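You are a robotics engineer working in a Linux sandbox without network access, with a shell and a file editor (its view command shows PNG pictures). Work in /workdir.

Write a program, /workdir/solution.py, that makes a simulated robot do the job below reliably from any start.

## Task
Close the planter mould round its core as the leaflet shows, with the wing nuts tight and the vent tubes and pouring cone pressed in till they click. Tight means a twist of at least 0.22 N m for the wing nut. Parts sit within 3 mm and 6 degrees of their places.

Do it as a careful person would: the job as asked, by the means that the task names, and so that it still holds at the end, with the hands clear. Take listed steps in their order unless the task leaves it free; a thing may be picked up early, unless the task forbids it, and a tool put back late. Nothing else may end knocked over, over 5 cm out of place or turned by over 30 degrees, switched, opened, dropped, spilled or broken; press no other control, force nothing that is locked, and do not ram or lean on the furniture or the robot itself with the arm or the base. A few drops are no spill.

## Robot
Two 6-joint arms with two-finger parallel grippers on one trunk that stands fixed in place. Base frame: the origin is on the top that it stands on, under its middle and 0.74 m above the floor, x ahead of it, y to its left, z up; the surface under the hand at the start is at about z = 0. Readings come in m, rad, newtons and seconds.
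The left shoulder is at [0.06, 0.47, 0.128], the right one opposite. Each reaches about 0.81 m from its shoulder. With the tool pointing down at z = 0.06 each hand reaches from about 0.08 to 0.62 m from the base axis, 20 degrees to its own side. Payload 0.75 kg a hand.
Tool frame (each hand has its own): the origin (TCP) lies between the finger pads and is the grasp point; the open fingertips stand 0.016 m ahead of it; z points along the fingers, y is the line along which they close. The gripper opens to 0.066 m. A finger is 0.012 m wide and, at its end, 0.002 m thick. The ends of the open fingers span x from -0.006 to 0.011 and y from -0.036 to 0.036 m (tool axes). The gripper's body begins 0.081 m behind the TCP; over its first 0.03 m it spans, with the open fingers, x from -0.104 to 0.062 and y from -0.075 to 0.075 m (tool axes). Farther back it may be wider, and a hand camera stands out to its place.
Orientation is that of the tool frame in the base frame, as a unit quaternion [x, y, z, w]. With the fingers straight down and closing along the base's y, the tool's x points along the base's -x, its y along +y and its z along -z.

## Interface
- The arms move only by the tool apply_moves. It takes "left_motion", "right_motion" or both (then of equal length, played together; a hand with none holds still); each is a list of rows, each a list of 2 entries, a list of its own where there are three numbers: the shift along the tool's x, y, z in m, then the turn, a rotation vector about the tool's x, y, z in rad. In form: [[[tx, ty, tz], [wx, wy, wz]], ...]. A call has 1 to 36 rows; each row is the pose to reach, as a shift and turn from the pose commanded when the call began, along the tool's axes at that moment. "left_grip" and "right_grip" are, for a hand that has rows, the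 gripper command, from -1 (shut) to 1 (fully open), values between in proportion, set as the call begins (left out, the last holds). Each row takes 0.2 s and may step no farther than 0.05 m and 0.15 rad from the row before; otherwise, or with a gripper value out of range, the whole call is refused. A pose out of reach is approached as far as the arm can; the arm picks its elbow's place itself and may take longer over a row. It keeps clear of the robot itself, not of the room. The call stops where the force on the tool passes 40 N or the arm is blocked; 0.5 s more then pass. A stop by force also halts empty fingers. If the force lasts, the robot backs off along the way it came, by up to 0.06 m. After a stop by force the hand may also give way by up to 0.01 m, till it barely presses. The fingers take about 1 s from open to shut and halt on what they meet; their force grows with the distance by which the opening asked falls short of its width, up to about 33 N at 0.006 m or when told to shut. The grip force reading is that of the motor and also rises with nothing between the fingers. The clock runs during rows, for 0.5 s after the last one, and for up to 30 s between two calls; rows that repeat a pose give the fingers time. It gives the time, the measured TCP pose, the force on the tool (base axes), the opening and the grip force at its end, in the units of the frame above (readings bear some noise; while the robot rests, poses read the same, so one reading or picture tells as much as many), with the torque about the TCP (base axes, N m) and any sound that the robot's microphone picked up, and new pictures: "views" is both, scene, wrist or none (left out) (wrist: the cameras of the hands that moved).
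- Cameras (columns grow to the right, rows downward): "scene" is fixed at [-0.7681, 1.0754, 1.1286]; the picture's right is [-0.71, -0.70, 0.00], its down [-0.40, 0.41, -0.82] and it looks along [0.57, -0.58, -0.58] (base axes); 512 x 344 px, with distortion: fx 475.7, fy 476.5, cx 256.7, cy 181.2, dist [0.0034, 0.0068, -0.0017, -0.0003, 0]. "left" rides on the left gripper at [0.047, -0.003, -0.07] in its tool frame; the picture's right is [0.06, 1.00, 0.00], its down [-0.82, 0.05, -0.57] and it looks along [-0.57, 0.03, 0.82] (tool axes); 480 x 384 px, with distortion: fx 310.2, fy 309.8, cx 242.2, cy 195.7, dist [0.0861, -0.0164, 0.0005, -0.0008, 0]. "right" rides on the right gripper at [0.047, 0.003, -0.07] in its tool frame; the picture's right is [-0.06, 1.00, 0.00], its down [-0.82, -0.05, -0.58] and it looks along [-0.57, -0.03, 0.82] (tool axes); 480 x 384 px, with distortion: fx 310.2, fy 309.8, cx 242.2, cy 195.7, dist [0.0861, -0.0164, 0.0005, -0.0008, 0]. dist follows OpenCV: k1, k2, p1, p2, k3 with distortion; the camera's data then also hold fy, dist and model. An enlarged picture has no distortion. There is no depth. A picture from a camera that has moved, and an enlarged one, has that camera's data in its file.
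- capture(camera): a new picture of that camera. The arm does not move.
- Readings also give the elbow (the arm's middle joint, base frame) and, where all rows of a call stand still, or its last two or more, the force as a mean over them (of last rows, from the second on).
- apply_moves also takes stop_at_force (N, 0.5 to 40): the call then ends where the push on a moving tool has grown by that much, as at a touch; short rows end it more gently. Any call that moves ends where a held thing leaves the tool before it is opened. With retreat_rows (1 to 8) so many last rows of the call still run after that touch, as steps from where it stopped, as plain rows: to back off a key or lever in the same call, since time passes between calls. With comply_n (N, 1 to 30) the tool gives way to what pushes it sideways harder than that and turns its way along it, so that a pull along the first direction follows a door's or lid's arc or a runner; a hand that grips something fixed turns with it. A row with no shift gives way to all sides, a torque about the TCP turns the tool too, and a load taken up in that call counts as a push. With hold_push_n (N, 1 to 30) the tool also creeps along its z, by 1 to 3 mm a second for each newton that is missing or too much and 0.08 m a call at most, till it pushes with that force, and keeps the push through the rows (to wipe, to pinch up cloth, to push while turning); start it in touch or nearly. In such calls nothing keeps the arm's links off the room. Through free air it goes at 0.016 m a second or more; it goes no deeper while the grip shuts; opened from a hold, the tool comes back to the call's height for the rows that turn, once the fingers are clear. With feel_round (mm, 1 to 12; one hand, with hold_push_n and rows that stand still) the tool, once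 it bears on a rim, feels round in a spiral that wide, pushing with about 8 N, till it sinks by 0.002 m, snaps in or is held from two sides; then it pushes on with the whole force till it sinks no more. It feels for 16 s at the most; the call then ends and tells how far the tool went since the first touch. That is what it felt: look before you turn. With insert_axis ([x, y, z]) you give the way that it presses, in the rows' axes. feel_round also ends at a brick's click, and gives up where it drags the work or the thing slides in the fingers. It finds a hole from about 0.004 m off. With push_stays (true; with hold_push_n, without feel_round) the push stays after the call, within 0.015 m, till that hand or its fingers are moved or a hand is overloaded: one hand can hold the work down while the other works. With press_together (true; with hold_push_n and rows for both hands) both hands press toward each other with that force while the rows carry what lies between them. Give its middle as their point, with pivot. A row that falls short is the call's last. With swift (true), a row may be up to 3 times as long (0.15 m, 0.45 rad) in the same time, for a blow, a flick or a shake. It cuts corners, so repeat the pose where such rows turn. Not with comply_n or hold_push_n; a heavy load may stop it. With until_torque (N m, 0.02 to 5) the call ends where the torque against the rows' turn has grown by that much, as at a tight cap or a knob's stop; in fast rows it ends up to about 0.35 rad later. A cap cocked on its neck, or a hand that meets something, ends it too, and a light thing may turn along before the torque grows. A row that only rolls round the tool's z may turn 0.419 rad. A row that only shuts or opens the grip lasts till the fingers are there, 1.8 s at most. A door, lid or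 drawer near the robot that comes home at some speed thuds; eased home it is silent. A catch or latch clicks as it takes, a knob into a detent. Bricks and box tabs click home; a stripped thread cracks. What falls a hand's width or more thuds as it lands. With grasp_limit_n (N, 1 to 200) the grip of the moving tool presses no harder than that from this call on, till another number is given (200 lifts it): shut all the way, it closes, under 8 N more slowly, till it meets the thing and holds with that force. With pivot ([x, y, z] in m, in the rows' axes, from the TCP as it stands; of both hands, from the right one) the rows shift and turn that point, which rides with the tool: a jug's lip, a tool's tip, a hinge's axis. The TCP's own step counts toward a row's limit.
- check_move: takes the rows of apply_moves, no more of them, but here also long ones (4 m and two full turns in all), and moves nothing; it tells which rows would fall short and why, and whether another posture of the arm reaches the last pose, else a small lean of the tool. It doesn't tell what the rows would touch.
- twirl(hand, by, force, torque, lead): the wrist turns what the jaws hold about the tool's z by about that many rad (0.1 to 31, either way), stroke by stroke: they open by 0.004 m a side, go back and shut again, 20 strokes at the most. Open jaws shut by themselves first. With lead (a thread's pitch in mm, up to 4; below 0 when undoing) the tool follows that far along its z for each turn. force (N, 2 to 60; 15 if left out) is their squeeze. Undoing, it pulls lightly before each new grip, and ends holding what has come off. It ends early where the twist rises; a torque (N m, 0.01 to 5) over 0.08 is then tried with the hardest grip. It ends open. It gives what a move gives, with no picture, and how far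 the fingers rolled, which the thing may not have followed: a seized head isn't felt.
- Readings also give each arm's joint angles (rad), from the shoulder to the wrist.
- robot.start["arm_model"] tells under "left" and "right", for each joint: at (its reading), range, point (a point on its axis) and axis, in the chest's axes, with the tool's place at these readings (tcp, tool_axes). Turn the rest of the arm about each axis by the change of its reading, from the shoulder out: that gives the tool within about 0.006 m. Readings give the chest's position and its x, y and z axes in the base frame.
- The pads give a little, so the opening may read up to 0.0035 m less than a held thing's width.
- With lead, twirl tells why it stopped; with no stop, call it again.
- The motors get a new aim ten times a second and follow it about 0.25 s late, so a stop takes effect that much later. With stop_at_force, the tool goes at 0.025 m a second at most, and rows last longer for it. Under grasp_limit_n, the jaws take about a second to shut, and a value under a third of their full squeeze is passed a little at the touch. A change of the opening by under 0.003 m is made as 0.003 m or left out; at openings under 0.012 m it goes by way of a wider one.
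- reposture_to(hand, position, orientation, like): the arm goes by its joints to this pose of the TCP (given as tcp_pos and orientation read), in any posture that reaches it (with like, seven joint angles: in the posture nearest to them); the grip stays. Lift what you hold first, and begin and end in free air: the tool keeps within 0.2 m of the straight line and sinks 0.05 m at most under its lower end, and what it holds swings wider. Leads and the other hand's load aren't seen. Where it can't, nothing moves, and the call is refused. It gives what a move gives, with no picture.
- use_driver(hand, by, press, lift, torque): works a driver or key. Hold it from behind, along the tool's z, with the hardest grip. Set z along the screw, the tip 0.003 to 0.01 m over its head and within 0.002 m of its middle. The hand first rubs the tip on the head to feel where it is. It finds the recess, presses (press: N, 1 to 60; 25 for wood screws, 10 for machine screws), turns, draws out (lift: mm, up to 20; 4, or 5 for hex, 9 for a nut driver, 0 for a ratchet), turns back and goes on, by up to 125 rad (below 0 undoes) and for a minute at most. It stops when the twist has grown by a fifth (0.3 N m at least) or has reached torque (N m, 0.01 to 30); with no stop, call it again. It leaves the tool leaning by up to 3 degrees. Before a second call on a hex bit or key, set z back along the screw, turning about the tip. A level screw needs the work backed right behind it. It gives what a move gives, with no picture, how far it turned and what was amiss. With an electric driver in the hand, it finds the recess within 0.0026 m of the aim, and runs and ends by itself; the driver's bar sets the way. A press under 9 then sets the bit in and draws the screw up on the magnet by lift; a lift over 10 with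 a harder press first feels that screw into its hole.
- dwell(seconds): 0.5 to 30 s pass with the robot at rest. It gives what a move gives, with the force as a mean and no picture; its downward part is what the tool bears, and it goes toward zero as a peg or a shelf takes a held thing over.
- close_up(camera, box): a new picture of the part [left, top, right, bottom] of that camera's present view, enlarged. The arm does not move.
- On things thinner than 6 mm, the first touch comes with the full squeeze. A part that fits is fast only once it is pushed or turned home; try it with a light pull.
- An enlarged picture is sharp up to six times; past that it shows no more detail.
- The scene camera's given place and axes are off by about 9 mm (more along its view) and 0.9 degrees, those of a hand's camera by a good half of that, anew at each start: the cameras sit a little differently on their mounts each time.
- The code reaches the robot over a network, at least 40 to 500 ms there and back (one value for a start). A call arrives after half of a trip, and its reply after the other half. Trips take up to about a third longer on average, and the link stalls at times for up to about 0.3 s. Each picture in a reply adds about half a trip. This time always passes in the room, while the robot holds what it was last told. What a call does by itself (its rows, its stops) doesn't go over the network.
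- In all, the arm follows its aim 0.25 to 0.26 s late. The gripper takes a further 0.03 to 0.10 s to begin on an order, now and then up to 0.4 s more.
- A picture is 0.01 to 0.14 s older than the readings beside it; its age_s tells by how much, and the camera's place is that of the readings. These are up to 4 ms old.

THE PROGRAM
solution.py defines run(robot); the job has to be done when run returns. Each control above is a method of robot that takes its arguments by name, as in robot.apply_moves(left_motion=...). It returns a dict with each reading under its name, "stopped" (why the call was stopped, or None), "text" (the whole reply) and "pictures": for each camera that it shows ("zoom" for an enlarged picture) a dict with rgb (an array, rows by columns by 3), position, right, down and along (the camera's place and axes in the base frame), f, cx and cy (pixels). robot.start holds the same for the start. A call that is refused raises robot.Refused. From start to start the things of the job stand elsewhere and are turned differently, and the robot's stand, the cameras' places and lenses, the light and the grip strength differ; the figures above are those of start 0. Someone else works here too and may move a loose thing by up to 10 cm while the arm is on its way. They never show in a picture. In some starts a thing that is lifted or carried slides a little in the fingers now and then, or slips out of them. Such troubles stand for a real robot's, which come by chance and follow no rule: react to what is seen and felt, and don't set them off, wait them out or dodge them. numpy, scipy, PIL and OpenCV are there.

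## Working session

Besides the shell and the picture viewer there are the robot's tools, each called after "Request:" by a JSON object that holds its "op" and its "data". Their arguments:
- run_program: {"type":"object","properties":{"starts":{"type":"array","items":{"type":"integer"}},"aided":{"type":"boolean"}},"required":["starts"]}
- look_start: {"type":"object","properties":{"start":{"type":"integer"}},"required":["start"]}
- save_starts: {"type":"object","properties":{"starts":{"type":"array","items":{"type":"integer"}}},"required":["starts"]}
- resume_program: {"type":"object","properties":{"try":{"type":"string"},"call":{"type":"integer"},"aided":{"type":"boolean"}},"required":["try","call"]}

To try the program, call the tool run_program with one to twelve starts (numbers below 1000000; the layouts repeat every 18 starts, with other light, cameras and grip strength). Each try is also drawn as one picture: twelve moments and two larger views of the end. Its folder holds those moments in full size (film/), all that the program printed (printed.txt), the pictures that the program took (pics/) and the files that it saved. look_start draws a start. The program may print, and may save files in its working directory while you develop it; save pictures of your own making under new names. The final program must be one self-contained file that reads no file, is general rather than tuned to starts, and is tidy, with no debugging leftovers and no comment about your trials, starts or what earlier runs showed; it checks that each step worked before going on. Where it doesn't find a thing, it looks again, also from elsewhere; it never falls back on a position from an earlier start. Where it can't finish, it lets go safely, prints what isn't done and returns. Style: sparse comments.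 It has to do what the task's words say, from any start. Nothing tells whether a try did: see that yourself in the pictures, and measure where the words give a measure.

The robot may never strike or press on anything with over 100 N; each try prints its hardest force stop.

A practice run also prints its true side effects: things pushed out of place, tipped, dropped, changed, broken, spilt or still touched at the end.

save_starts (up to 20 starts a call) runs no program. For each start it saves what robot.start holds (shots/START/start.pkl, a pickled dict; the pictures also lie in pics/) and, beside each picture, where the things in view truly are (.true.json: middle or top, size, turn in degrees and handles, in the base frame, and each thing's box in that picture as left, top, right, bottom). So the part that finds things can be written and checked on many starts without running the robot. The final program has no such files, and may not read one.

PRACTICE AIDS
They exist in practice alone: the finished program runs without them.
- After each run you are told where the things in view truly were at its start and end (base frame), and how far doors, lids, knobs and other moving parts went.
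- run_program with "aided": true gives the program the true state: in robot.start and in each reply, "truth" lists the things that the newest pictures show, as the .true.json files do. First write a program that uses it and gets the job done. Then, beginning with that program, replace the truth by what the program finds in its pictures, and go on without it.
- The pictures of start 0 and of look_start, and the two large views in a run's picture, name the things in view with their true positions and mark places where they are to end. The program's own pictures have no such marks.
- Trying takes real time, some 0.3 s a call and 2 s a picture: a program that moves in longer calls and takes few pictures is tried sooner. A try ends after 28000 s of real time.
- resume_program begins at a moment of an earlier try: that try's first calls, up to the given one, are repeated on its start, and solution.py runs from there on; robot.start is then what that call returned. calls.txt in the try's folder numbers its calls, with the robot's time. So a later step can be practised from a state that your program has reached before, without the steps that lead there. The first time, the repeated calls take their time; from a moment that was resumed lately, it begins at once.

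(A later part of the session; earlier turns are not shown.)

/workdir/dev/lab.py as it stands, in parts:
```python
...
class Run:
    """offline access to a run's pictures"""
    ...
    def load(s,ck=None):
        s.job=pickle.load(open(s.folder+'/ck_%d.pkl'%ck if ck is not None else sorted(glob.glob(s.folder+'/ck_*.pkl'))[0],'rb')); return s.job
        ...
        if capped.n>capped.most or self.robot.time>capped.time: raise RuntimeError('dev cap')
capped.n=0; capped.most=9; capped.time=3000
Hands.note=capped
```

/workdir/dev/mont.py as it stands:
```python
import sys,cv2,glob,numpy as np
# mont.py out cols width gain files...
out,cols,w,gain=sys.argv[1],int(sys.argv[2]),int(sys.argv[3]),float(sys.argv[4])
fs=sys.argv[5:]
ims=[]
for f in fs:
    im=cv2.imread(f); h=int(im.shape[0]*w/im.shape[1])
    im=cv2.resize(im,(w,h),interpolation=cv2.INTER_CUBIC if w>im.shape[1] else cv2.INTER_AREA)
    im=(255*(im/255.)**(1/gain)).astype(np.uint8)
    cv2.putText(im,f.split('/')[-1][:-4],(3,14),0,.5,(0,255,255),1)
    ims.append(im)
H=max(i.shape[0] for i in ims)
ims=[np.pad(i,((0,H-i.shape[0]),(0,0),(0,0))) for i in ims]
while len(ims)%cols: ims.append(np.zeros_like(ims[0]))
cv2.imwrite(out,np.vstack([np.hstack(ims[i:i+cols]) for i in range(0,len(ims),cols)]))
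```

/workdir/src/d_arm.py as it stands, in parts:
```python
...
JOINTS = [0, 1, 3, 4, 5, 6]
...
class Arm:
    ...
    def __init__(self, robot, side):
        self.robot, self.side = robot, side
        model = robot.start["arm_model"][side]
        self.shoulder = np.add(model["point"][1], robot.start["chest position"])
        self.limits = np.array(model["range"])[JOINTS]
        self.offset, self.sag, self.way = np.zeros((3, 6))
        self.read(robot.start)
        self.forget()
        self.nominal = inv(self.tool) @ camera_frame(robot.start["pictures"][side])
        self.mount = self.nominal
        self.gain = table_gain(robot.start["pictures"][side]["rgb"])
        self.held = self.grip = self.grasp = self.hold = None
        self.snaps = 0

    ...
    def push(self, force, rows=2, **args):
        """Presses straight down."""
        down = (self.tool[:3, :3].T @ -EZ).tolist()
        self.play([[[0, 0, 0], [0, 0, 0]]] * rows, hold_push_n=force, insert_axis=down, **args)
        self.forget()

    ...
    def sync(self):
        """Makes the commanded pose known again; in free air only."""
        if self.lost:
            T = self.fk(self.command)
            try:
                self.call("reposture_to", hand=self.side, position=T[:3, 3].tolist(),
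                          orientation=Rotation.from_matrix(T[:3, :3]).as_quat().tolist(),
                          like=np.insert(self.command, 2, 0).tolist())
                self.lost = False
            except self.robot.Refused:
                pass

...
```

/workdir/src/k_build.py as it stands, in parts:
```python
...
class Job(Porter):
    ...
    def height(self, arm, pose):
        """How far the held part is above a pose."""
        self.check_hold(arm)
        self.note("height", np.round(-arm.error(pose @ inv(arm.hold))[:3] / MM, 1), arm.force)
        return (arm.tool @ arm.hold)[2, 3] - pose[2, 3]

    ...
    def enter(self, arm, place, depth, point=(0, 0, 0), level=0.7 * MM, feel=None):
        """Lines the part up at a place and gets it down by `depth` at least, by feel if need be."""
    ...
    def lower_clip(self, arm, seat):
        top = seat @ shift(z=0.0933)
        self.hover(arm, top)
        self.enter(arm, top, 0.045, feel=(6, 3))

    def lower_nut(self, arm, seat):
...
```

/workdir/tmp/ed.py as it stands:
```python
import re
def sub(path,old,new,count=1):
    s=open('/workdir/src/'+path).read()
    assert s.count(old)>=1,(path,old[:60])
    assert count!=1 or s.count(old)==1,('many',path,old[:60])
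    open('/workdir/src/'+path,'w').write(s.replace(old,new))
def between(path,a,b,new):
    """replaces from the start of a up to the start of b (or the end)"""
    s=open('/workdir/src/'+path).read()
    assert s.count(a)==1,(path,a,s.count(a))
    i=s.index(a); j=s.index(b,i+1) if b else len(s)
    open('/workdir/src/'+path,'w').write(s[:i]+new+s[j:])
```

```bash
cd /workdir; sed -n '/== step 0/,/TROUBLE a clip went/p' runs/042_start15/o.txt | cut -c1-170 | grep -v "^  at\|^  gap\|^  plans"
```

```text
== step 0 core call 67 t=126
  take core left [0.441 0.047 0.034] 1.0 [-0.09 -0.24 -0.97] 0.2
  locate ['0.72/120', '0.71/120', '0.73/120'] [0.3 0.9 1.9 0. 0. 1.3]
  held 0.60/220 [ 0.5 0.3 -1. 0.2 0.6 0.1] 0.61/220 [ 0.5 0.3 -1.1 0.5 1.1 0.2]
  mould 0.79/257 [ 0.2 -0.3 0.5 0.1 0.2 0.2]
  off [ 1.5 0.6 -7.5] [ 0.1 -0.4 0.5]
  held 0.61/220 [ 0.5 0.3 -1. 0.2 0.6 0.2] 0.62/220 [ 0.5 0.3 -1.1 0.5 1.1 0.4]
  mould 0.81/262 [-0.1 0.1 1. 0.2 0.2 0.1]
  off [-0.1 -0.1 0.9] [0.1 0.3 0.2]
  height [-0.5 -0.2 -2.2] [1.1 0.3 1.9]
  height [-0.5 -0.5 2.8] [ 2. -1.1 4.3]
  mould 0.83/274 [-0.1 0.2 1.8 0.1 0.2 0. ]
  examine 0.76/220 [ 0.2 -0.2 -0.8 0.1 0.1 1.1] 0.76/220 [ 0.2 -0.2 -0.8 0.1 0.1 1.1] 0.76/220 [ 0.5 -0.5 -0.8 -0.1 -0.2 1.1]
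== step 1 quarter call 82 t=165
  take quarter left [0.262 0.197 0.045] 1.0 [ 0.07 -0.25 -0.97] 0.3
  locate ['0.74/88', '0.76/89', '0.74/87'] [ 0.9 0.6 0.3 -0.1 -0.1 0.8]
  held 0.68/153 [-0.8 -0.8 -0.6 -0.3 0.3 1.4] 0.72/150 [-0.8 -0.9 -0.6 -0.3 0.4 1.6]
  mould 0.63/253 [-0.1 0.2 0.5 -0.2 0.1 0. ]
  off [ 0.4 0.2 -16.5] [0.6 0.2 1.1]
  held 0.68/152 [-0.7 -0.8 -0.6 -0.2 0.3 1.4] 0.72/151 [-0.8 -0.9 -0.6 -0.2 0.4 1.5]
  mould 0.60/253 [ 0. 0.1 0.5 -0.2 0. 0.1]
  off [-0.2 -0.6 -0.8] [ 0.4 -0.3 0.2]
  height [0.7 1.5 0.3] [ 1.4 -0.2 3.4]
  height [ 0.8 1.2 -0.2] [ 1.1 -0.7 2.7]
  held 0.67/151 [-0.6 -0.8 -0.6 -0.2 0.3 1.3] 0.70/152 [-0.6 -0.9 -0.7 -0.2 0.2 1.5]
  mould 0.58/275 [ 0. 0.2 0.4 -0.1 0.1 0.2]
  off [-1.1 -1.9 -2.9] [-0.4 -0.1 0.1]
  held 0.68/151 [-0.5 -0.8 -0.6 -0.2 0.2 1.4] 0.71/152 [-0.3 -0.9 -0.9 -0.1 0.1 1.6]
  mould 0.56/276 [ 0.2 0.2 0.5 -0.1 0.1 0.2]
  off [ 0.4 -0.4 0. ] [-0.1 -0.3 0.3]
  height [ 0.3 -0.8 2.3] [ 2.2 -3.2 9.6]
  mould 0.64/276 [-0.2 0.2 0.5 -0.1 0.1 0. ]
  examine 0.66/139 [0.5 0.1 0.5 0. 0.4 0.1] 0.66/139 [0.5 0.1 0.5 0. 0.4 0.1] 0.68/162 [0.3 0.1 0.6 0. 0.5 0.2]
== step 2 quarter call 104 t=198
  take quarter left [0.476 0.206 0.045] 1.0 [ 0.07 0.25 -0.97] 0.3
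  locate ['0.73/86', '0.73/86', '0.74/85'] [-0.2 -0.2 0.4 0.3 0.1 0.4]
  held 0.68/140 [-1. 1.3 -0.7 0.7 0.7 -1.3] 0.73/129 [-1.9 1.4 0. 0.7 1.2 -1. ]
  mould 0.48/246 [0.2 0. 0.5 0. 0.1 0. ]
  off [ 0.9 0.1 -9.6] [ 0.2 0.3 -1.7]
  held 0.67/140 [-1. 1.3 -0.6 0.7 0.7 -1.3] 0.74/128 [-2.4 1.4 0.3 0.7 1.5 -0.8]
  mould 0.46/246 [ 0.2 0. 0.5 0. 0. -0.1]
  off [ 0.3 -0.7 -0.6] [ 0.2 -0.1 -0. ]
  height [ 0.4 0.4 -1.9] [ 0.7 -2.1 2. ]
  height [-1. 0.1 0.4] [0.2 0. 3.1]
  held 0.66/140 [-1. 1.3 -0.6 0.7 0.7 -1.3] 0.74/126 [-2.7 1.5 0.7 0.7 1.7 -0.6]
  mould 0.47/255 [ 0. -0.1 -0.4 0. 0. -0.3]
  off [ 1.7 0.3 -4.2] [ 0. -0.3 -0.1]
  held 0.64/138 [-1.1 1.3 -0.6 0.7 0.8 -1.3] 0.74/125 [-2.7 1.5 0.6 0.7 1.7 -0.6]
  mould 0.50/242 [ 0.1 -0.1 -0.4 0. 0. -0.2]
  off [ 0.1 -0.5 0.9] [ 0.1 0.1 -0.1]
  height [-0.1 0.1 2.4] [-1.5 -2.3 6.2]
  mould 0.54/269 [ 0. 0.1 0. -0.1 -0.1 0. ]
  examine 0.64/139 [0.2 0.3 0.2 0.3 0.2 0.3] 0.64/139 [0.2 0.3 0.2 0.3 0.2 0.3] 0.69/152 [ 0.4 0.5 -1.2 0.7 0.1 0. ]
== step 3 quarter call 126 t=228
  take quarter left [0.395 0.454 0.045] 1.0 [-0. -0. -1.] 0.2
  locate ['0.77/96', '0.77/96', '0.78/97'] [ 1. 1.2 -0.1 -0.2 0. -0.4]
  held 0.70/167 [-1. 1.2 -1.3 0.2 0.6 -1.4] 0.70/168 [-0.7 1.3 -1.6 0.3 0.4 -1.7]
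  mould 0.64/245 [-0.1 0.1 0.3 0.1 -0.1 0.2]
  off [ 2.3 0.3 -13.9] [ 0.9 -0.2 -1. ]
  held 0.70/166 [-0.9 1.2 -1.3 0.3 0.5 -1.5] 0.71/168 [-0.5 1.2 -1.7 0.2 0.1 -2. ]
  mould 0.63/249 [-0.1 0. 0.6 0.1 -0.1 0.1]
  off [-0.8 -0.4 2.2] [-0.1 0.1 0.1]
  height [ 0.4 0.9 -0.3] [ 6.4 -12.8 3. ]
  height [-0.5 0.8 -1.3] [ 0.5 -0.8 2.3]
  held 0.64/168 [-1. 1.2 -1.2 0.3 0.5 -1.5] 0.67/166 [-0.7 1.2 -1.6 0.3 0.3 -1.8]
  mould 0.58/169 [ 0.1 -0.2 0. 0.1 -0.1 -0.2]
  off [ 1.4 -0.8 -2.2] [ 0. -0.2 -0.2]
  held 0.65/167 [-1. 1.1 -1.2 0. 0.6 -1.5] 0.66/168 [-0.5 1.2 -1.6 -0.1 0.3 -2. ]
  mould 0.55/163 [ 0. -0.1 -0.2 0.1 -0.2 -0.1]
  off [ 1.8 -0.3 1.4] [-0.2 -0.2 -0.3]
  height [0.6 0.4 1.9] [ 2.8 -5.5 9.9]
  mould 0.55/259 [ 0. 0. 0.5 0.1 -0.1 0. ]
  examine 0.74/175 [ 0.3 0.1 -0.7 0.3 0.5 0.1] 0.74/175 [ 0.3 0.1 -0.7 0.3 0.5 0.1] 0.75/175 [ 0.3 0.2 -1. 0.5 0.5 0. ]
== step 4 quarter call 152 t=266
  relay (np.float64(4.8), 'left', array([374., -35.,   0.,   0.,   0.,   0.]))
  take quarter left [0.161 0.315 0.045] 1.0 [ 0.12 -0.45 -0.88] 1.5
  locate ['0.68/87', '0.69/87', '0.68/86'] [ 1.3 -1.1 0.2 0.2 0. -0.7]
  held 0.52/135 [-1.8 -1.4 0.9 -1.2 0.9 0.7] 0.67/123 [-4.1 -1.9 2.7 -1.5 2. 0.2]
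  take quarter right [ 0.435 -0.035 0.045] 1.0 [ 0.07 0.25 -0.97] 0.3
  locate ['0.76/68', '0.75/69', '0.77/69'] [ 4.5 -2.3 0.2 0.2 0.2 -2.9]
  held 0.60/154 [ 1.4 0.8 1.5 0.9 1.7 -0.9] 0.66/151 [ 0.3 1. 4.1 0.7 2. -1. ]
  mould 0.58/225 [-0.4 -0.7 1.6 -0.1 0. -0.2]
  off [-3.9 -2.6 -6.2] [-1.2 1. -1.4]
  held 0.59/162 [ 1.1 0.7 0.7 1. 2. -0.5] 0.64/149 [ 0.5 1. 3.8 0.9 1.9 -1.2]
  mould 0.59/222 [-0.2 -0.2 1.4 0. 0. -0.1]
  off [ 0.5 0.3 -2.8] [-0.2 0.1 0.4]
  height [-1.4 0.8 -2.6] [2.5 3.8 2.5]
  height [ 1. -0.7 -0.7] [0.4 0.3 3. ]
  held 0.56/161 [ 1. 0.7 0.8 1. 1.9 -0.3] 0.63/155 [ 0.1 1. 4.4 0.7 2.1 -0.9]
  mould 0.54/233 [-0.4 0. 0.6 -0.1 -0.1 -0.1]
  off [-1.6 1.1 -3.1] [0.3 0. 0.2]
  held 0.56/157 [ 1.1 0.7 0.9 0.8 1.9 -0.4] 0.61/155 [ 0.3 1. 4.2 0.7 2. -1. ]
  mould 0.56/224 [-0.3 0.1 0.5 -0.1 0. -0.1]
  off [-0.6 -0.6 1.5] [ 0.2 -0.1 -0.1]
  height [0.7 0.8 5.4] [0.2 0.2 8.2]
  held 0.58/144 [ 1.2 0.7 1.2 1.2 2.1 -0.3] 0.68/143 [-0.2 1.1 4.5 1.1 2.6 -0.4]
  mould 0.51/235 [-0.1 -0.1 0.5 -0.1 -0.1 0. ]
  off [ 0.1 -1.9 -11.6] [-0.9 0.2 0.1]
  held 0.56/151 [ 1.2 0.7 1.2 0.9 2. -0.5] 0.61/151 [-0.1 1. 4.5 0.8 2.4 -0.6]
  mould 0.55/227 [-0.1 -0.2 0.4 -0.1 0. -0.1]
  off [-0.1 -0.9 0.1] [ 0.1 -0.2 -0.1]
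  height [0.2 0.9 3.2] [0.4 2.7 9. ]
  mould 0.49/246 [-0.1 0. 0.7 -0.2 -0.2 0. ]
  examine 0.57/169 [ 0.4 0.1 -1.7 0.6 0.3 0.3] 0.57/169 [ 0.4 0.1 -1.7 0.6 0.3 0.3] 0.57/125 [ 0. -1.4 -7.4 0.4 0.6 -0.8]
== step 5 clip call 200 t=344
  take clip left [0.305 0.372 0.047] 1.0 [-0. 0. -1.] 0
  locate ['0.57/102', '0.56/103', '0.56/103'] [-0.5 -0.3 -0.2 0. 0. 2.4]
  held 0.73/220 [-0.5 0. -0.7 -0.2 0.5 -0.1] 0.72/220 [-0.4 0. -0.9 -0.3 0.5 -0.3]
  mould 0.58/256 [-0.1 0.7 0.6 -0.1 0. 0.3]
  off [ 1.1 -0.8 -17. ] [0.1 0.4 0.3]
  held 0.73/220 [-0.5 0.1 -0.8 -0.2 0.6 -0.1] 0.73/220 [-0.5 0.1 -0.9 -0.3 0.5 -0.3]
  mould 0.57/253 [0. 0.3 1. 0. 0. 0.2]
  off [ 0.7 0.5 -0.3] [0.1 0.1 0.2]
  height [-0.6 -0.7 5.1] [ 4. -8.9 3. ]
  height [ 0.1 0.1 -75.6] [-1.4 0.8 3.1]
  mould 0.57/254 [-0.1 0.3 0.6 0. 0. 0.1]
  examine 0.58/175 [ 0. -0.3 -0.6 -0.2 -0.1 -0.5] 0.58/175 [ 0. -0.3 -0.6 -0.2 -0.1 -0.5] 0.58/175 [ 0.1 -0.3 -0.7 -0.2 -0.2 -0.4]
== step 6 clip call 218 t=386
  take clip left [0.46 0.381 0.047] 1.0 [-0. 0. -1.] 0
  locate ['0.52/102', '0.52/102', '0.52/104'] [ 0.4 -0.7 -0.7 -0.1 -0.2 2.2]
  held 0.74/220 [-0.5 0. -1.2 -0.5 0.2 0. ] 0.75/220 [-0.3 0. -1.6 -0.5 0.1 -0.1]
  mould 0.62/240 [ 0.3 -0.1 0.2 0. 0. 0.1]
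  off [ 2.5 0.5 -10.8] [-0.4 -0.7 0.6]
  held 0.75/220 [-0.6 0. -1. -0.5 0.3 0. ] 0.74/220 [-0.4 0. -1.3 -0.5 0.2 0. ]
  mould 0.63/250 [0.2 0. 0.1 0. 0. 0. ]
  off [ 0.4 -0.2 -0.4] [ 0.1 -0.1 -0.2]
  height [ 0.3 0.4 -0.7] [ 3.7 -13.7 2.8]
  height [ 0.3 1. -78.3] [ 0.4 -0.5 2.1]
  mould 0.60/233 [ 0. -0.2 -0.1 -0.1 0. 0. ]
  examine 0.69/172 [ 0. 0.6 -0.8 -0.2 -0.3 1.7] 0.69/172 [ 0. 0.6 -0.8 -0.2 -0.3 1.7] 0.68/168 [ 0. 0.7 -0.9 -0.1 -0.3 1.5]
== step 7 clip call 238 t=424
  take clip left [0.404 0.377 0.047] 1.0 [ 0.5 -0. -0.87] 0.5
  locate ['0.77/106', '0.77/106', '0.77/106'] [ 4.4 0.6 -0.4 0. 0. -6.2]
  held 0.66/201 [-0.1 0.1 -0.8 -0.3 0.1 -0.3] 0.59/203 [-0.1 0.1 -0.9 -0.1 1.1 -0.2]
  mould 0.33/152 [ 0.1 -0.3 0.3 0. 0. 0.2]
  mould 0.36/148 [-0.1 -0.5 1. 0.1 0.1 0.5]
  off [ 2.6 2.2 -7.3] [0.1 0.2 0.4]
  held 0.66/183 [-0.1 0.1 -0.8 -0.3 -0.8 -0.3] 0.64/184 [ 0. 0.1 -1. -0.2 -1.2 -0.2]
  mould 0.34/154 [0.2 0. 0.2 0. 0. 0.2]
  mould 0.36/143 [0. 0. 1.2 0.2 0.1 0.5]
  off [-0. 0.7 0.2] [-0.1 -0.7 0.1]
  height [-0. -0.6 1.9] [ 6.8 -16.4 1.9]
   [255 apply_moves]  the left tool went since the first touch: [-0.0003, -0.0004, -0.0024]
  height [ -0.8 0.2 -13.1] [ 2.6 -4.1 11.9]
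  held 0.67/175 [ 0.3 0.2 -1.1 0.4 -1. 0.1] 0.67/178 [ 0.5 0.2 -1.5 0.3 -1.2 0.1]
  mould 0.20/133 [0.5 0.1 0.1 0. 0.1 0.5]
  mould 0.29/137 [ 0.6 0.1 -0.6 -2.5 0.5 0.3]
  off [-1.3 1.3 9.1] [-0.3 -2.4 -0.5]
  held 0.64/200 [-0.1 0.1 -1.1 -0.5 0.6 -0.5] 0.66/202 [ 0.1 0. -1.4 -0.6 0.7 -0.6]
  mould 0.31/145 [-0.4 3.2 0. -0.1 0.1 -0.1]
  mould 0.30/140 [-0.6 0. 0. -1.9 0.3 -0.3]
  off [-0.3 1.1 -3.2] [ 1.6 4.1 -0.1]
  height [-0.4 -0.4 -1.2] [ 8.1 -17.1 1.9]
   [271 apply_moves]  the left tool went since the first touch: [0.0001, -0.0008, -0.0042]
  height [ 2.2 -0.2 -16.4] [ 0.6 -5.8 14.1]
  held 0.64/189 [ 0. 0.2 -1.3 0.4 1.1 -0.1] 0.66/186 [ 0.2 0.2 -1.8 0.5 1. -0.1]
  mould 0.21/155 [ 0.4 -0.3 -0.2 -0.2 0.2 0.6]
  mould 0.28/155 [-0.3 -0.7 -0.3 -2. 0.5 1. ]
  off [-2. 1.4 8.4] [-0.6 -1.8 0.9]
  held 0.57/199 [-0.1 0.1 -1.3 0.3 0.6 0.4] 0.58/201 [ 0.1 0.1 -1.8 0.7 0.6 0.4]
  mould 0.17/152 [-0.2 -0.4 0.5 -0.1 0. -0.3]
  mould 0.29/167 [ 0.1 0.5 -0.9 -2.2 0.5 1.7]
  off [ 0.7 0.7 -0.5] [-0.1 -0.6 2. ]
  height [ 2.3 -0. 1.9] [ 7.3 -14.7 3.1]
   [287 apply_moves] stopped in row 2 (left hand): it sank and bears again, or is held from two sides; the commanded pose is now the measured one the left tool went since
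  height [ 2.4 -2.2 -17.9] [ 1. -4.8 2.7]
  held 0.61/199 [ 0. 0.1 -1.4 -0.1 0.3 -0.2] 0.64/203 [ 0.1 0.1 -1.7 -0.1 1.7 -0.5]
  mould 0.23/155 [-0.8 1.5 0.6 -0.1 -0.1 -0.4]
  mould 0.29/157 [-0.4 -2.6 4.1 -2.3 0. -1. ]
  off [-0. 0.8 0.8] [ 2.2 1.2 -0.9]
  held 0.62/199 [-0.1 0.1 -1.3 -0.1 0.6 -0.1] 0.65/202 [ 0.1 0.1 -1.7 -0.1 1.6 -0.2]
  mould 0.23/151 [ 0. 1.8 0.2 -0.1 0.1 0.6]
  mould 0.28/153 [-0.5 1. 2.6 -1.8 0.5 0.6]
  off [-0.5 1.3 -0.1] [-1.2 1.3 1. ]
  height [ 0.2 -0.4 0.9] [ 6.6 -17.1 0.5]
   [299 apply_moves] stopped in row 2 (left hand): it sank and bears again, or is held from two sides; the commanded pose is now the measured one the left tool went since
  height [ 1.9 -0.6 -20.8] [ 1.8 -6.2 2.9]
  TROUBLE the clip did not go in
    truth [('quarter', [0.323, 0.049, 0.089], 3), ('ge clip', [0.28, 0.088, 0.061], 2), ('quarter', [0.323, -0.036, 0.091], 4), ('ge clip', [0.359, 0.009, 0.168], 4)]
   [301 apply_moves] stopped in row 11 (left hand): the held thing left the tool; the commanded pose is now the measured one stopped in row 11 (left hand): the held thing
  trouble in recover a clip went missing
  found clip 0.67 (0.35,0.15)|0.57 (0.34,0.19)|0.56 (0.24,0.20)|0.32 (0.28,0.12)
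  take clip left [0.356 0.375 0.046] 1.0 [ 0.5 -0. -0.87] 0.5
  locate ['0.78/109', '0.77/108', '0.77/113'] [ 0.4 0.1 -0.2 0. -0.1 1.3]
  held 0.78/194 [-0.5 0.1 -0.8 0.1 -0.1 0.1] 0.80/195 [-0.4 0.1 -1. 0.1 -0.1 0.1]
  mould 0.28/180 [ 0.2 0.5 0.4 0. 0.1 -0.6]
  mould 0.31/173 [ 0.7 1.3 1.3 0.5 -0.4 -2.9]
  off [ -5.8 -10.1 -11.8] [-1.1 -0.1 -1.6]
  held 0.73/172 [-0.7 0.6 -0.4 3.1 -0.6 2.1] 0.75/171 [-0.6 0.6 -0.6 3.2 -0.6 2.4]
  mould 0.20/167 [ 0.2 -0.2 0.8 -0.1 0. -0.2]
  mould 0.24/163 [ 0.7 -0.3 3.3 0.1 -0.3 -2.7]
  TROUBLE the mould was not where it had been
    truth [('quarter', [0.327, 0.044, 0.074], 6), ('ge clip', [0.283, 0.085, 0.063], 5), ('quarter', [0.323, -0.041, 0.065], 6), ('ge clip', [0.369, 0.013, 0.155], 4)]
  held 0.23/220 [ 2.4 0.1 0.2 0.1 -1.5 0.8] 0.59/220 [-3.2 0.3 -0.2 0.8 15.3 -0.8]
  take clip left [0.435 0.035 0.042] 1.0 [ 0.5 -0. -0.87] 0.5
  locate ['0.01/120', '0.05/120', '0.20/120', '0.11/75'] [-21.5 -21. -0.2 0. 0. 91.9]
  TROUBLE a clip went missing
```

```bash
cd /workdir/dev; cat > /tmp/a.py <<'E'
from lab import *
np.set_printoptions(precision=2,suppress=True,linewidth=200)
for name,ns in (('042_start8',range(275,283)),('042_start13',range(259,266)),('042_start1',range(268,273))):
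    r=Run(name); arm=r.job.arms[0]
    print(name,arm.limits.T)
    for n in ns:
        nm,a,o=r.by[n]
        if 'left_joint angles' in o: print(n,nm,np.array(o['left_joint angles'])[JOINTS],len(a.get('left_motion',[])), o['text'].split('\n')[0][:60], [l[:200] for l in o['text'].split('\n') if 'of its own' in l or 'joints allow' in l])
r=Run('042_start15')
for n in range(200,302):
    if r.by[n][0]=='close_up':
        T=r.by[n][2].get('truth',[])
        print(n,[(t['name'][-4:],t['centre'],t['yaw'],t['tilt']) for t in T if norm(np.array(t['centre'][:2])-[.279,.006])<.1 and t['name'][-4:] in('rter','clip') and t['centre'][0]>.3])
E
timeout 100 python /tmp/a.py 2>&1 | cut -c1-260 || true; cp /tmp/a.py ./a_tmp.py; timeout 100 python a_tmp.py | cut -c1-260; ls ../runs/042_start15/d_02[45]*
```

```text
Traceback (most recent call last):
  File "/tmp/a.py", line 1, in <module>
    from lab import *
ModuleNotFoundError: No module named 'lab'
042_start8 [[-3.05 -1.82  0.03 -3.05 -1.83 -3.05]
 [ 3.05  1.22  3.11  3.05  2.2   3.05]]
275 apply_moves [ 0.84 -0.13  2.32  2.78 -1.38  2.53] 8 time_s: 514.0 ["left joints allow a turn about the tool's z of: [5.585, -0.524]"]
276 apply_moves [ 0.83 -0.13  2.32  2.78 -1.37  2.53] 2 time_s: 515.2 ["left joints allow a turn about the tool's z of: [5.585, -0.524]"]
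277 apply_moves [ 0.83 -0.19  2.27  2.79 -1.49  2.49] 4 time_s: 516.7 ["left joints allow a turn about the tool's z of: [5.411, -0.524]"]
278 apply_moves [ 0.87 -0.1   1.85  2.9  -1.63  3.05] 22 time_s: 519.3 ["left joints allow a turn about the tool's z of: [6.109, 0.0]"]
279 apply_moves [ 0.87 -0.09  1.85  2.9  -1.63  3.05] 21 time_s: 520.8 ["left joints allow a turn about the tool's z of: [6.109, 0.0]"]
280 apply_moves [ 0.87 -0.08  1.84  2.9  -1.63  3.05] 21 time_s: 522.2 ["left joints allow a turn about the tool's z of: [6.109, 0.0]"]
281 apply_moves [ 0.87 -0.08  1.84  2.92 -1.63  3.05] 14 time_s: 523.6 ["left joints allow a turn about the tool's z of: [6.109, 0.0]"]
282 apply_moves [ 0.86 -0.07  1.84  2.92 -1.63  3.05] 14 time_s: 524.9 ["left joints allow a turn about the tool's z of: [6.109, 0.0]"]
042_start13 [[-3.05 -1.82  0.03 -3.05 -1.83 -3.05]
 [ 3.05  1.22  3.11  3.05  2.2   3.05]]
259 apply_moves [ 0.47  0.09  2.05  2.83 -1.44  2.56] 7 time_s: 496.2 ["left joints allow a turn about the tool's z of: [5.585, -0.349]"]
260 apply_moves [ 0.47  0.09  2.05  2.83 -1.43  2.56] 2 time_s: 497.5 ["left joints allow a turn about the tool's z of: [5.585, -0.349]"]
261 apply_moves [ 0.47  0.04  2.    2.83 -1.52  2.52] 3 time_s: 498.7 ["left joints allow a turn about the tool's z of: [5.585, -0.524]"]
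262 apply_moves [ 0.54  0.03  1.7   2.97 -1.54  3.05] 27 time_s: 501.5 ["left joints allow a turn about the tool's z of: [6.109, 0.0]"]
263 apply_moves [ 0.54  0.02  1.69  2.98 -1.54  3.06] 22 time_s: 502.9 ["left joints allow a turn about the tool's z of: [6.109, 0.0]"]
264 apply_moves [ 0.54  0.01  1.69  2.98 -1.55  3.06] 22 time_s: 504.4 ["left joints allow a turn about the tool's z of: [6.109, 0.0]"]
265 apply_moves [ 0.54  0.01  1.68  2.99 -1.55  3.06] 12 time_s: 505.8 ["left joints allow a turn about the tool's z of: [6.109, 0.0]"]
042_start1 [[-3.05 -1.82  0.03 -3.05 -1.83 -3.05]
 [ 3.05  1.22  3.11  3.05  2.2   3.05]]
269 reposture_to [ 1.17  0.3   1.53 -3.   -0.81 -0.3 ] 0 time_s: 498.4 []
270 apply_moves [ 0.37 -0.13  1.49 -3.06 -1.4  -1.89] 19 time_s: 501.7 ["left joints allow a turn about the tool's z of: [1.047, -4.887]"]
271 reposture_to [ 0.37 -0.13  1.49  0.08  1.4   1.24] 0 time_s: 507.2 []
272 apply_moves [-0.22 -0.5   1.89 -0.02  1.49 -0.01] 8 time_s: 509.5 ["left joints allow a turn about the tool's z of: [2.967, -2.967]"]
200 [('rter', [0.323, 0.049, 0.063], 46.0, 0), ('rter', [0.322, -0.037, 0.063], -45.0, 0)]
204 [('rter', [0.323, 0.049, 0.063], 46.0, 0), ('rter', [0.322, -0.037, 0.063], -45.0, 0)]
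209 [('rter', [0.323, 0.049, 0.063], 46.0, 0), ('rter', [0.322, -0.037, 0.063], -45.0, 0)]
213 [('rter', [0.323, 0.049, 0.063], 46.0, 0), ('rter', [0.322, -0.037, 0.063], -45.0, 0)]
218 [('rter', [0.323, 0.049, 0.063], 45.0, 0), ('rter', [0.322, -0.037, 0.063], -45.0, 0)]
221 [('rter', [0.323, 0.049, 0.063], 45.0, 0), ('rter', [0.322, -0.037, 0.063], -45.0, 0)]
226 [('rter', [0.323, 0.049, 0.063], 45.0, 0), ('rter', [0.322, -0.037, 0.063], -45.0, 0)]
233 [('rter', [0.323, 0.049, 0.063], 45.0, 0), ('rter', [0.322, -0.037, 0.063], -45.0, 0)]
238 [('rter', [0.323, 0.049, 0.063], 45.0, 0), ('rter', [0.322, -0.037, 0.063], -45.0, 0)]
241 [('rter', [0.323, 0.049, 0.063], 45.0, 0), ('rter', [0.322, -0.037, 0.063], -45.0, 0)]
246 [('rter', [0.323, 0.049, 0.063], 45.0, 0), ('rter', [0.322, -0.037, 0.063], -45.0, 0), ('clip', [0.36, 0.004, 0.162], -1.0, 0)]
253 [('rter', [0.323, 0.049, 0.063], 45.0, 0), ('rter', [0.322, -0.037, 0.063], -45.0, 0), ('clip', [0.364, 0.005, 0.155], 0.0, 0)]
257 [('rter', [0.321, 0.049, 0.067], 45.0, 3), ('rter', [0.319, -0.036, 0.068], -45.0, 4), ('clip', [0.358, 0.006, 0.149], 0.0, 0)]
264 [('rter', [0.322, 0.048, 0.076], 45.0, 4), ('rter', [0.321, -0.037, 0.077], -45.0, 5), ('clip', [0.356, 0.006, 0.159], 0.0, 5)]
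273 [('rter', [0.321, 0.05, 0.071], 45.0, 2), ('rter', [0.32, -0.035, 0.072], -45.0, 3), ('clip', [0.36, 0.007, 0.149], 0.0, 0)]
280 [('rter', [0.32, 0.051, 0.077], 46.0, 5), ('rter', [0.321, -0.034, 0.079], -44.0, 6), ('clip', [0.356, 0.01, 0.158], 1.0, 3)]
289 [('rter', [0.322, 0.049, 0.082], 46.0, 3), ('rter', [0.323, -0.036, 0.084], -44.0, 4), ('clip', [0.358, 0.009, 0.162], 3.0, 5)]
295 [('rter', [0.322, 0.051, 0.082], 46.0, 3), ('rter', [0.323, -0.034, 0.081], -44.0, 4), ('clip', [0.358, 0.008, 0.16], 1.0, 4)]
../runs/042_start15/d_0241_l.jpg
../runs/042_start15/d_0246_m.jpg
../runs/042_start15/d_0253_m.jpg
../runs/042_start15/d_0257_m.jpg
```

```bash
cd /workdir/dev; cat > a_tmp.py <<'E'
from lab import *
np.set_printoptions(precision=2,suppress=True,linewidth=200)
for d in sorted(glob.glob('/workdir/runs/04[012]_*')):
    try: log=pickle.load(open(d+'/log.pkl','rb'))
    except Exception: continue
    prev={}
    for n,nm,a,o in log:
        for s in ('left','right'):
            k=s+'_joint angles'
            if k in o:
                q=np.array(o[k])[JOINTS]
                if s in prev and np.sign(q[4])!=np.sign(prev[s][4]): print(os.path.basename(d),n,nm,s,prev[s],'->',q,np.array(a.get('like',[])))
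                prev[s]=q
E
timeout 200 python a_tmp.py | cut -c1-260; python mont.py /workdir/tmp/m.jpg 2 640 1.5 ../runs/042_start15/d_0246_m.jpg ../runs/042_start15/d_0253_m.jpg ../runs/042_start15/d_0257_m.jpg ../runs/042_start15/d_0264_m.jpg
```

```text
042_start1 269 reposture_to left [1.17 0.3  1.52 0.13 0.81 2.83] -> [ 1.17  0.3   1.53 -3.   -0.81 -0.3 ] [-1.17  0.27  0.    1.52 -0.13  0.81 -2.84]
042_start1 271 reposture_to left [ 0.37 -0.13  1.49 -3.06 -1.4  -1.89] -> [ 0.37 -0.13  1.49  0.08  1.4   1.24] [-0.37 -0.14  0.    1.47 -0.08  1.4  -1.25]
042_start13 256 reposture_to left [ 0.98  0.58  1.   -0.34  1.21 -2.32] -> [ 0.99  0.55  1.02  2.8  -1.21  0.82] [-0.99  0.55  0.    1.    0.34  1.22  2.33]
042_start13 280 reposture_to left [ 0.69  0.19  1.76  2.75 -1.55  2.32] -> [ 0.7   0.16  1.76 -0.38  1.55 -0.83] [-0.69  0.16  0.    1.74  0.39  1.55  0.83]
042_start8 272 reposture_to left [ 1.18  0.53  1.14 -0.55  1.3  -1.91] -> [ 1.19  0.5   1.13  2.61 -1.3   1.2 ] [-1.18  0.49  0.    1.12  0.54  1.31  1.93]
042_start8 296 reposture_to left [ 0.78  0.15  1.82  3.   -1.68  2.85] -> [ 0.78  0.14  1.82 -0.15  1.67 -0.29] [-0.79  0.14  0.    1.81  0.15  1.68  0.29]
```

View /workdir/tmp/m.jpg

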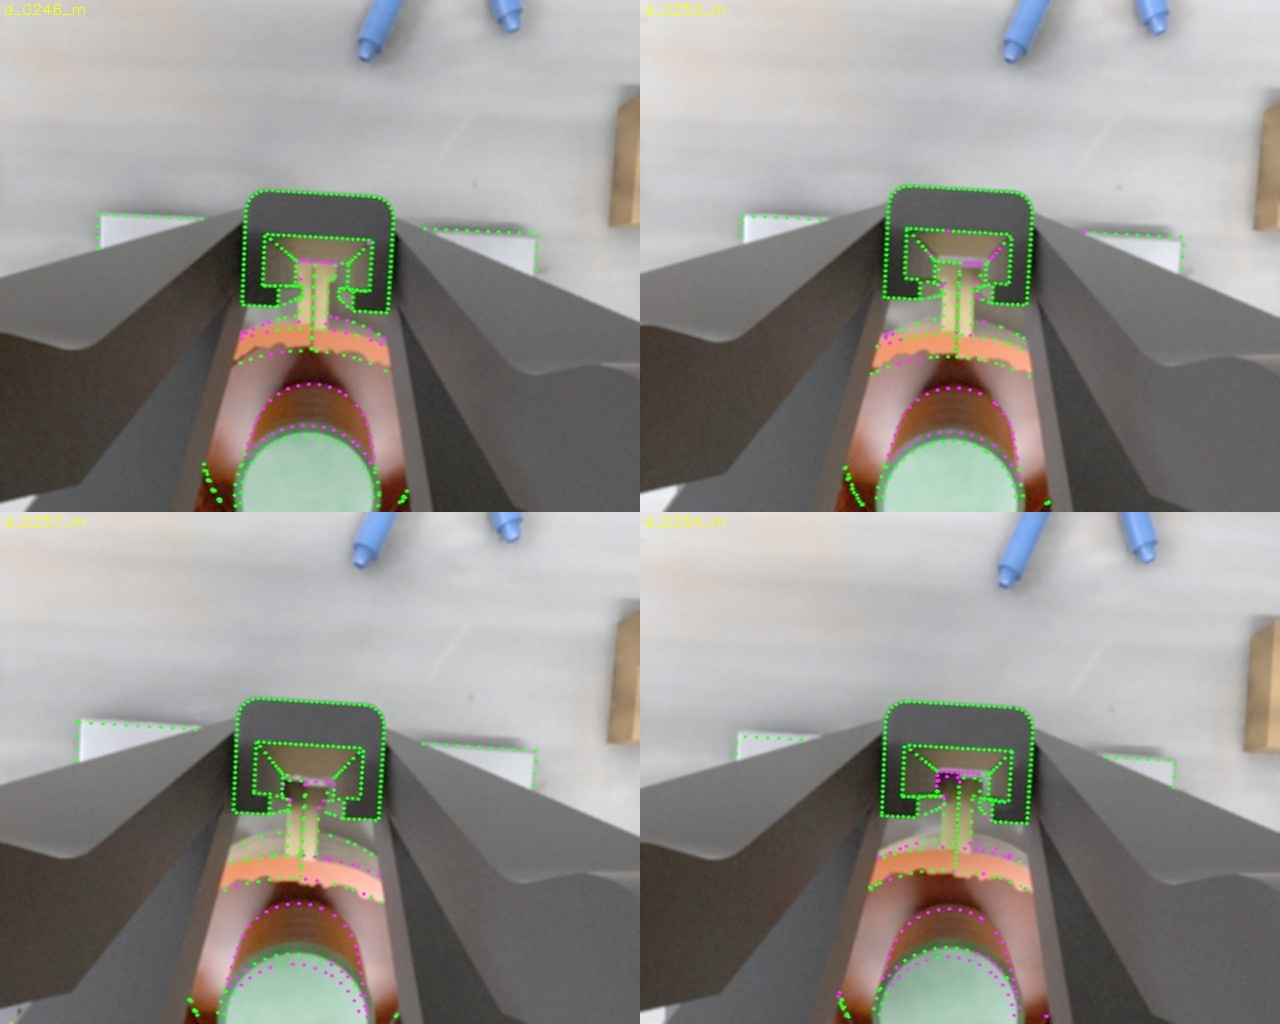

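```bash
cd /workdir/dev; cat > a_tmp.py <<'E'
from lab import *
d='/workdir/runs/042_start1'
log=pickle.load(open(d+'/log.pkl','rb')); st=pickle.load(open(d+'/start.pkl','rb'))
for s in ('left','right'): print(s,np.round(st['arm_model'][s]['axis'],2).tolist())
T={}; t=0
for n,nm,a,o in log: t=o.get('time_s',t); T[n]=t
W={int(os.path.basename(f).split('_')[1]):os.path.getmtime(f) for f in glob.glob(d+'/d_*.jpg')}
ns=sorted(W); last=ns[0]
for n in ns:
    if n-last>=35 or n==ns[-1]:
        pics=sum(1 for k,nm,a,o in log if last<k<=n and nm=='close_up')
        print(last,n,'sim %.0f wall %.0f pics %d'%(T[n]-T[last],W[n]-W[last],pics)); last=n
print(sum(1 for k,nm,a,o in log if nm=='close_up'))
E
timeout 200 python a_tmp.py | cut -c1-260; sed -n '/== step 10/,/== step 11/p' ../runs/042_start1/o.txt | cut -c1-150; nproc; uptime
```

```text
left [[0.0, 0.0, -1.0], [0.78, 0.63, 0.0], [0.0, 0.0, 0.0], [0.78, 0.63, 0.0], [-0.62, 0.77, -0.16], [0.78, 0.63, 0.0], [0.01, -0.01, 1.0]]
right [[0.0, 0.0, 1.0], [-0.88, 0.48, 0.0], [0.0, 0.0, 0.0], [-0.88, 0.48, 0.0], [0.46, 0.83, 0.3], [-0.88, 0.48, 0.0], [-0.01, -0.02, -1.0]]
71 108 sim 50 wall 49 pics 7
108 146 sim 56 wall 75 pics 11
146 183 sim 50 wall 80 pics 9
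183 218 sim 73 wall 108 pics 8
218 258 sim 78 wall 105 pics 8
258 294 sim 78 wall 96 pics 6
294 349 sim 144 wall 285 pics 4
349 389 sim 82 wall 169 pics 6
389 429 sim 103 wall 138 pics 1
429 488 sim 153 wall 266 pics 5
488 532 sim 94 wall 152 pics 6
532 570 sim 98 wall 130 pics 1
570 607 sim 80 wall 136 pics 6
607 643 sim 79 wall 133 pics 5
643 683 sim 68 wall 155 pics 5
683 720 sim 80 wall 145 pics 7
720 747 sim 59 wall 133 pics 5
127
== step 10 wing nut call 291 t=538
  plans [0.6 1.4 1.6 2.8] [47, 43, 22, 31]
  take wing nut right [ 0.333 -0.536 0.009] 0.0 [-0. -0.97 -0.26] 0
  locate ['0.44/120', '0.65/120', '0.66/120'] [ -2.2 -4.8 0.1 3.4 -2.9 -12.1]
  at [-0.4 -0.3 -1.2 -0.2 -0.2 -0.1]
  gap 0.0389 29.1
  held 0.68/220 [ 0.7 -0.1 -1.5 0. 1. -0.5] 0.68/220 [ 1.3 -0.2 -2.7 -0.5 1.5 -0.5]
  mould 0.59/281 [ 0.1 -0.4 -0.7 0.1 0. 0.1]
  off [ -2. -0.1 -10.9] [-0.7 0.1 0. ]
  held 0.65/220 [ 0.8 -0.1 -1.4 0.1 0.4 -0.4] 0.66/220 [ 1.2 0. -2.5 0.1 1.3 -0.2]
  mould 0.57/281 [ 0.2 -0.1 -0.2 0.1 0. 0.1]
  off [0. 0.7 1.2] [ 0.8 0.8 -0.4]
  height [-0.9 0.2 0.2] [ 0.4 -0.1 4.2]
   [308 apply_moves]  the right tool went since the first touch: [-0.0002, -0.0002, -0.001]
  height [-1.4 -0.1 -7.7] [9.6 8.1 8.5]
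  mould 0.69/100 [ 0.4 -0.4 0. 0.1 0. 0.1]
  examine 0.63/213 [ 0.7 -0.6 9.4 0.9 1. -1.7] 0.63/213 [ 0.7 -0.6 9.4 0.9 1. -1.7] 0.60/205 [ 1.3 -0.7 9.4 0.4 -2.7 -1.2]
  stroke 0.13 [ 1.8 0.8 -2.4]
  stroke 0.14 [-1.1 0.8 -4.2]
  stroke 0.18 [-0.9 0.6 -1.5]
  stroke 0.17 [0.4 0.7 1.2]
  stroke 0.1 [-0.9 0.7 -0.4]
  stroke 0.13 [-1.7 0.7 0.1]
  stroke 0.17 [-1.1 0.5 1.3]
  stroke 0.12 [-0.9 0.8 0.7]
  stroke 0.13 [-0.3 -0.2 -1.2]
  stroke 0.14 [-1. 0.9 0.6]
  stroke 0.12 [-0.9 1.1 0.4]
  stroke 0.12 [-1. 0.2 -0.6]
   [345 apply_moves] stopped in row 13 (right hand): the torque grew by the amount asked; the commanded pose is now the measured one stopped in row 13
  twist -0.07 1.7 [-2.6 -3.9 -0.4] [-1.6 0.7 -0.3]
  twist 0.77 1.74 [ 0.5 -1.6 0.8] [-1.8 0.7 -0.3]
  mould 0.72/26 [ 0.7 -1. 0.3 0. -0.1 0. ]
  examine 0.59/220 [ 0.2 0.2 1.5 0.4 -1.5 147.2] 0.59/220 [ 0.2 0.2 1.5 0.4 -1.5 147.2] 0.60/220 [ 0.3 -0.1 2.2 -0.4 -1.2 146.9]
== step 11 wing nut call 349 t=692
2
 07:29:56 up 13:10,  0 users,  load average: 0.12, 0.06, 0.03
```

```bash
cd /workdir/tmp; cat > e1.py <<'E'
from ed import *
sub('../src/d_arm.py','''        self.limits = np.array(model["range"])[JOINTS]
''','''        self.limits = np.array(model["range"])[JOINTS]
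        self.sense = np.sign(model["axis"][0][2]) ** np.array([1, 0, 0, 1, 0, 1])
''')
sub('../src/d_arm.py','like=np.insert(self.command, 2, 0).tolist()','like=np.insert(self.sense * self.command, 2, 0).tolist()')
sub('../src/k_build.py','''        self.enter(arm, top, 0.045, feel=(6, 3))
''','''        plate = self.enter(arm, top, 0.01, feel=(6, 3))
        for _ in range(4):      # pulling a jammed clip back would lift the quarters
            if self.height(arm, plate @ seat) < 0.015:
                break
            arm.push(6, feel_round=3)
''')
E
python e1.py; cd ../dev; sed -i 's/capped.time=3000/capped.time=2500/' lab.py; cat ../src/i_start.py; ls ../runs | tr '\n' ' ' | tail -c 900; grep -l "moved\|Someone" ../runs/*/*.txt | head
```

```text
# ---------------------------------------------------------------- getting to know the table

def places(lo, hi):
    grid = np.mgrid[lo[0]:hi[0]:0.03, lo[1]:hi[1]:0.03].reshape(2, -1).T
    grid = np.c_[grid, np.full(len(grid), 0.03)]
    return grid[Map(STAND).gaps(grid) > 0]


TABLE = (0.0, -0.58), (0.66, 0.63)
LID_TOP = 0.116
FLOORS = 0, 0.019, LID_TOP      # the table, the plate or a block, the lid


def cover(height):
    """What the arms keep above until they know what stands on the table."""
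    return [(prism(box(500, 800), 0, height, ANY), shift(0.3))]


class Bench(Hands):
    def calibrate_fingers(self, cal, arm):
        poses = [self.gaze(arm, np.array([0.3, arm.shoulder[1] / 2, 0]), 0.42, yaw * DEG, 15 * DEG)
                 for yaw in range(0, 360, 30)]
        q = self.usable(arm, poses, self.map())
        self.travel(arm, arm.fk(min(q, key=lambda p: duration([arm.q, p]))), OPEN)
        arm.gain = table_gain(self.robot.capture(camera=arm.side)["pictures"][arm.side]["rgb"])
        shots = [self.shoot(arm)]
        for opening in (0.04, 0.018):
            arm.set_fingers(opening)
            shots.append(self.shoot(arm))
        cal.add_fingers(shots, (8 * MM, 3 * MM, 1 * MM, 0.4 * MM))
        return shots

    def landmark(self, thing, shot, guess, error):
        spread = np.array([1, 1, 1, 0.25, 0.25, 0.25]) * error / MM
        return Fit(thing.kind.mesh, guess, [shot], frame(thing.centre()), spread, error, self.around(thing))

    def calibrate_on_plate(self, cal, shot):
        plate, centre = self.plate, self.plate.pose[:2, 3]
        guesses = [plate.pose]
        if sum(s.arm is shot.arm for s, t in cal.sightings if t) < 3:
            found = Search([shot], centre - 0.15, centre + 0.15).find(PLATE, 1, [], 0)
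            guesses += [PLATE.nearest(f.pose, plate.pose) for f in found]
        fit = max((self.landmark(plate, shot, guess, 12 * MM) for guess in guesses), key=lambda f: f.quality)
        fit = self.landmark(plate, shot, fit.pose, 6 * MM)
        self.note("cal", shot, fit, cal)
        if fit.quality > 0.6:
            cal.add(shot, plate, fit)
            cal.solve()

    def calibrate_on_all(self, cal, shots, error):
        for thing in self.things:
            for shot in seeing(shots, thing.centre(), 0.9):
                fit = self.landmark(thing, shot, thing.pose, error)
                cal.sightings.pop((shot, thing), None)
                if fit.quality > 0.6 and fit.seen > 60:
                    cal.add(shot, thing, fit)
        cal.solve()
        self.note("calibrated", cal)

    def first_sight(self, kind, shots):
        """The thing's pose in the first picture that shows it well; the cameras do not agree yet."""
        for shot in shots:
            for fit in Search([shot]).find(kind, 1, [], 0):
                self.note("first", kind, fit)
                if fit.quality > 0.6:
                    return fit.pose
        raise Trouble("the %s was not found" % kind.name)

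    def place_leaflet(self, guess, shots):
        """The leaflet's stand is only to be kept clear of, by a wider margin where it was seen poorly."""
        shots = [s for s in shots if s.view.inside(s.pixels(apply(guess, LEAFLET.points[::50]))).mean() > 0.1]
        fit = shots and Fit(LEAFLET.mesh, guess, shots, frame(guess[:3, 3]), (15, 15, 1, 0.2, 0.5, 3), 15 * MM)
        pose, margin = (fit.pose, 0.011) if fit and fit.support > 0.5 and fit.seen > 250 else (guess, 0.02)
        self.note("leaflet", margin, U(pose), fit and (round(fit.support, 2), fit.seen))
        self.leaflet = [(LEAFLET.mesh, shift(x, y) @ pose) for x in (-margin, 0) for y in (-margin, margin)]

    def missing(self, kind):
        return kind.count - sum(t.kind is kind for t in self.things)

    def add_found(self, kind, search, enough=ENOUGH, fallen=False):
        """Where a thing was sought in vain before, it takes more to believe in one."""
        count = self.missing(kind)
        fits = search.find(kind, count, self.meshes() + STAND + self.leaflet, 4, fallen) if count else []
        for fit in fits:
            fit.support -= 0.06 * sum(t.kind is kind and norm(t.centre() - fit.centre) < 0.015 for t in self.missed)
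        fits.sort(key=lambda f: -f.support)
        self.note("found", kind, fits)
        self.things += [Thing(kind, kind.settled(fit.pose, fit.pose)) for fit in fits[:count] if fit.support > enough]

    def take_stock(self, kinds, shots, fallen=False):
        """Finds all things of these kinds, and takes more pictures for as long as some are missing."""
        for attempt in range(3):
            if attempt:
                shots += self.survey(places(*TABLE), 0.38, 4, shots)
            search = Search(shots)
            for kind in kinds:
                if kind is CLIP:
                    self.clips_in_sockets(shots)
                self.add_found(kind, search, ENOUGH - 0.05 * attempt, fallen or attempt > 0)
            if not any(self.missing(kind) for kind in kinds):
                break

    def clips_in_sockets(self, shots):
        for holder in [t for t in self.things if t.kind is CLIP_BLOCK]:
            sockets = apply(holder.pose, np.outer([-78, -26, 26, 78], EX) * MM)[:, :2]
            search = Search(shots, sockets.min(0) - 0.01, sockets.max(0) + 0.01)
            search.within &= norm(search.ground[:, :, None] - sockets, axis=3).min(2) < 0.009
            self.add_found(CLIP, search, 0.3)

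    def look_for(self, kind):
        """Looks where a thing was last seen, also on top of other things, and then all over the table."""
        if kind in self.last_seen:
            centre = self.last_seen.pop(kind)[:2]
            shots = self.survey(places(centre - 0.13, centre + 0.13), 0.32, 3)
            for floor in FLOORS:
                self.add_found(kind, Search(shots, centre - 0.2, centre + 0.2, floor), 0.52, True)
        if self.missing(kind):
            shots = self.survey(places(*TABLE), 0.42, 10)
            for floor in FLOORS:
                self.add_found(kind, Search(shots, floor=floor), 0.5, True)
        if self.missing(kind):
            self.take_stock([kind], shots, True)

    def get_ready(self):
        cal = Calibration(self.arms)
        self.fixtures = cover(130)
        for arm in self.arms:
            self.park(arm)
        scene = Shot(None, self.robot.capture(camera="scene")["pictures"]["scene"])
        self.fixtures = cover(260)
        hands = [shot for arm in self.arms[::-1] for shot in self.calibrate_fingers(cal, arm)]
        shots = self.survey(places(*TABLE), 0.42, 10)
        plate, leaflet = (self.first_sight(kind, [scene] + shots) for kind in (PLATE, LEAFLET))
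        self.plate = Thing(PLATE, plate)
        self.things = [self.plate]
        self.fixtures = cover(130) + [(LEAFLET.mesh, shift(-0.02, y) @ leaflet) for y in (-0.02, 0.02)]
        close = []
        for arm in self.arms[::-1]:
            for _ in self.tour(arm, self.varied_views(arm, apply(self.plate.pose, [0, 0, 0.04]), 5)):
                close.append(self.shoot(arm, self.plate.points(), 0.015))
                self.calibrate_on_plate(cal, close[-1])
        cal.add_fingers(hands, [0.6 * MM])
        self.calibrate_on_all(cal, shots + close, 6 * MM)
        self.place_leaflet(frame(self.plate.pose[:3, 3] - plate[:3, 3]) @ leaflet, shots + close)
        self.take_stock([LID, QUARTER, CORE], shots)
        for error in (8 * MM, 4 * MM):
            self.calibrate_on_all(cal, shots + close, error)
        self.take_stock([VENT_BLOCK, CLIP_BLOCK, CLIP, TUBE, CONE, NUT], shots)
        self.fixtures = self.leaflet
        self.note("stock", shots)
t14 007_start1 007_start14 007_start2 007_start3 007_start4 007_start5 008_start14 009_start14 010_start14 011_start14 013_start14 014_start14 015_start2 015_start3 016_start3 017_start14 018_start14 019_start14 019_start2 019_start3 020_start14 021_start14 022_start14 023_start14 024_start14 025_start1 025_start12 025_start14 025_start7 026_start14 027_start14 028_start14 029_start14 030_start14 031_start14 032_start14 033_start14 034_start14 035_start4 035_start9 036_start0 036_start13 036_start4 036_start9 037_start0 037_start1 037_start12 037_start13 037_start3 037_start4 037_start7 037_start9 038_start12 038_start9 039_start1 039_start10 039_start13 039_start15 039_start16 039_start17 039_start2 039_start4 039_start5 039_start6 039_start8 039_start9 040_start0 040_start1 040_start2 040_start7 041_start1 041_start10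 041_start3 041_start6 042_start1 042_start13 042_start15 042_start8 
```

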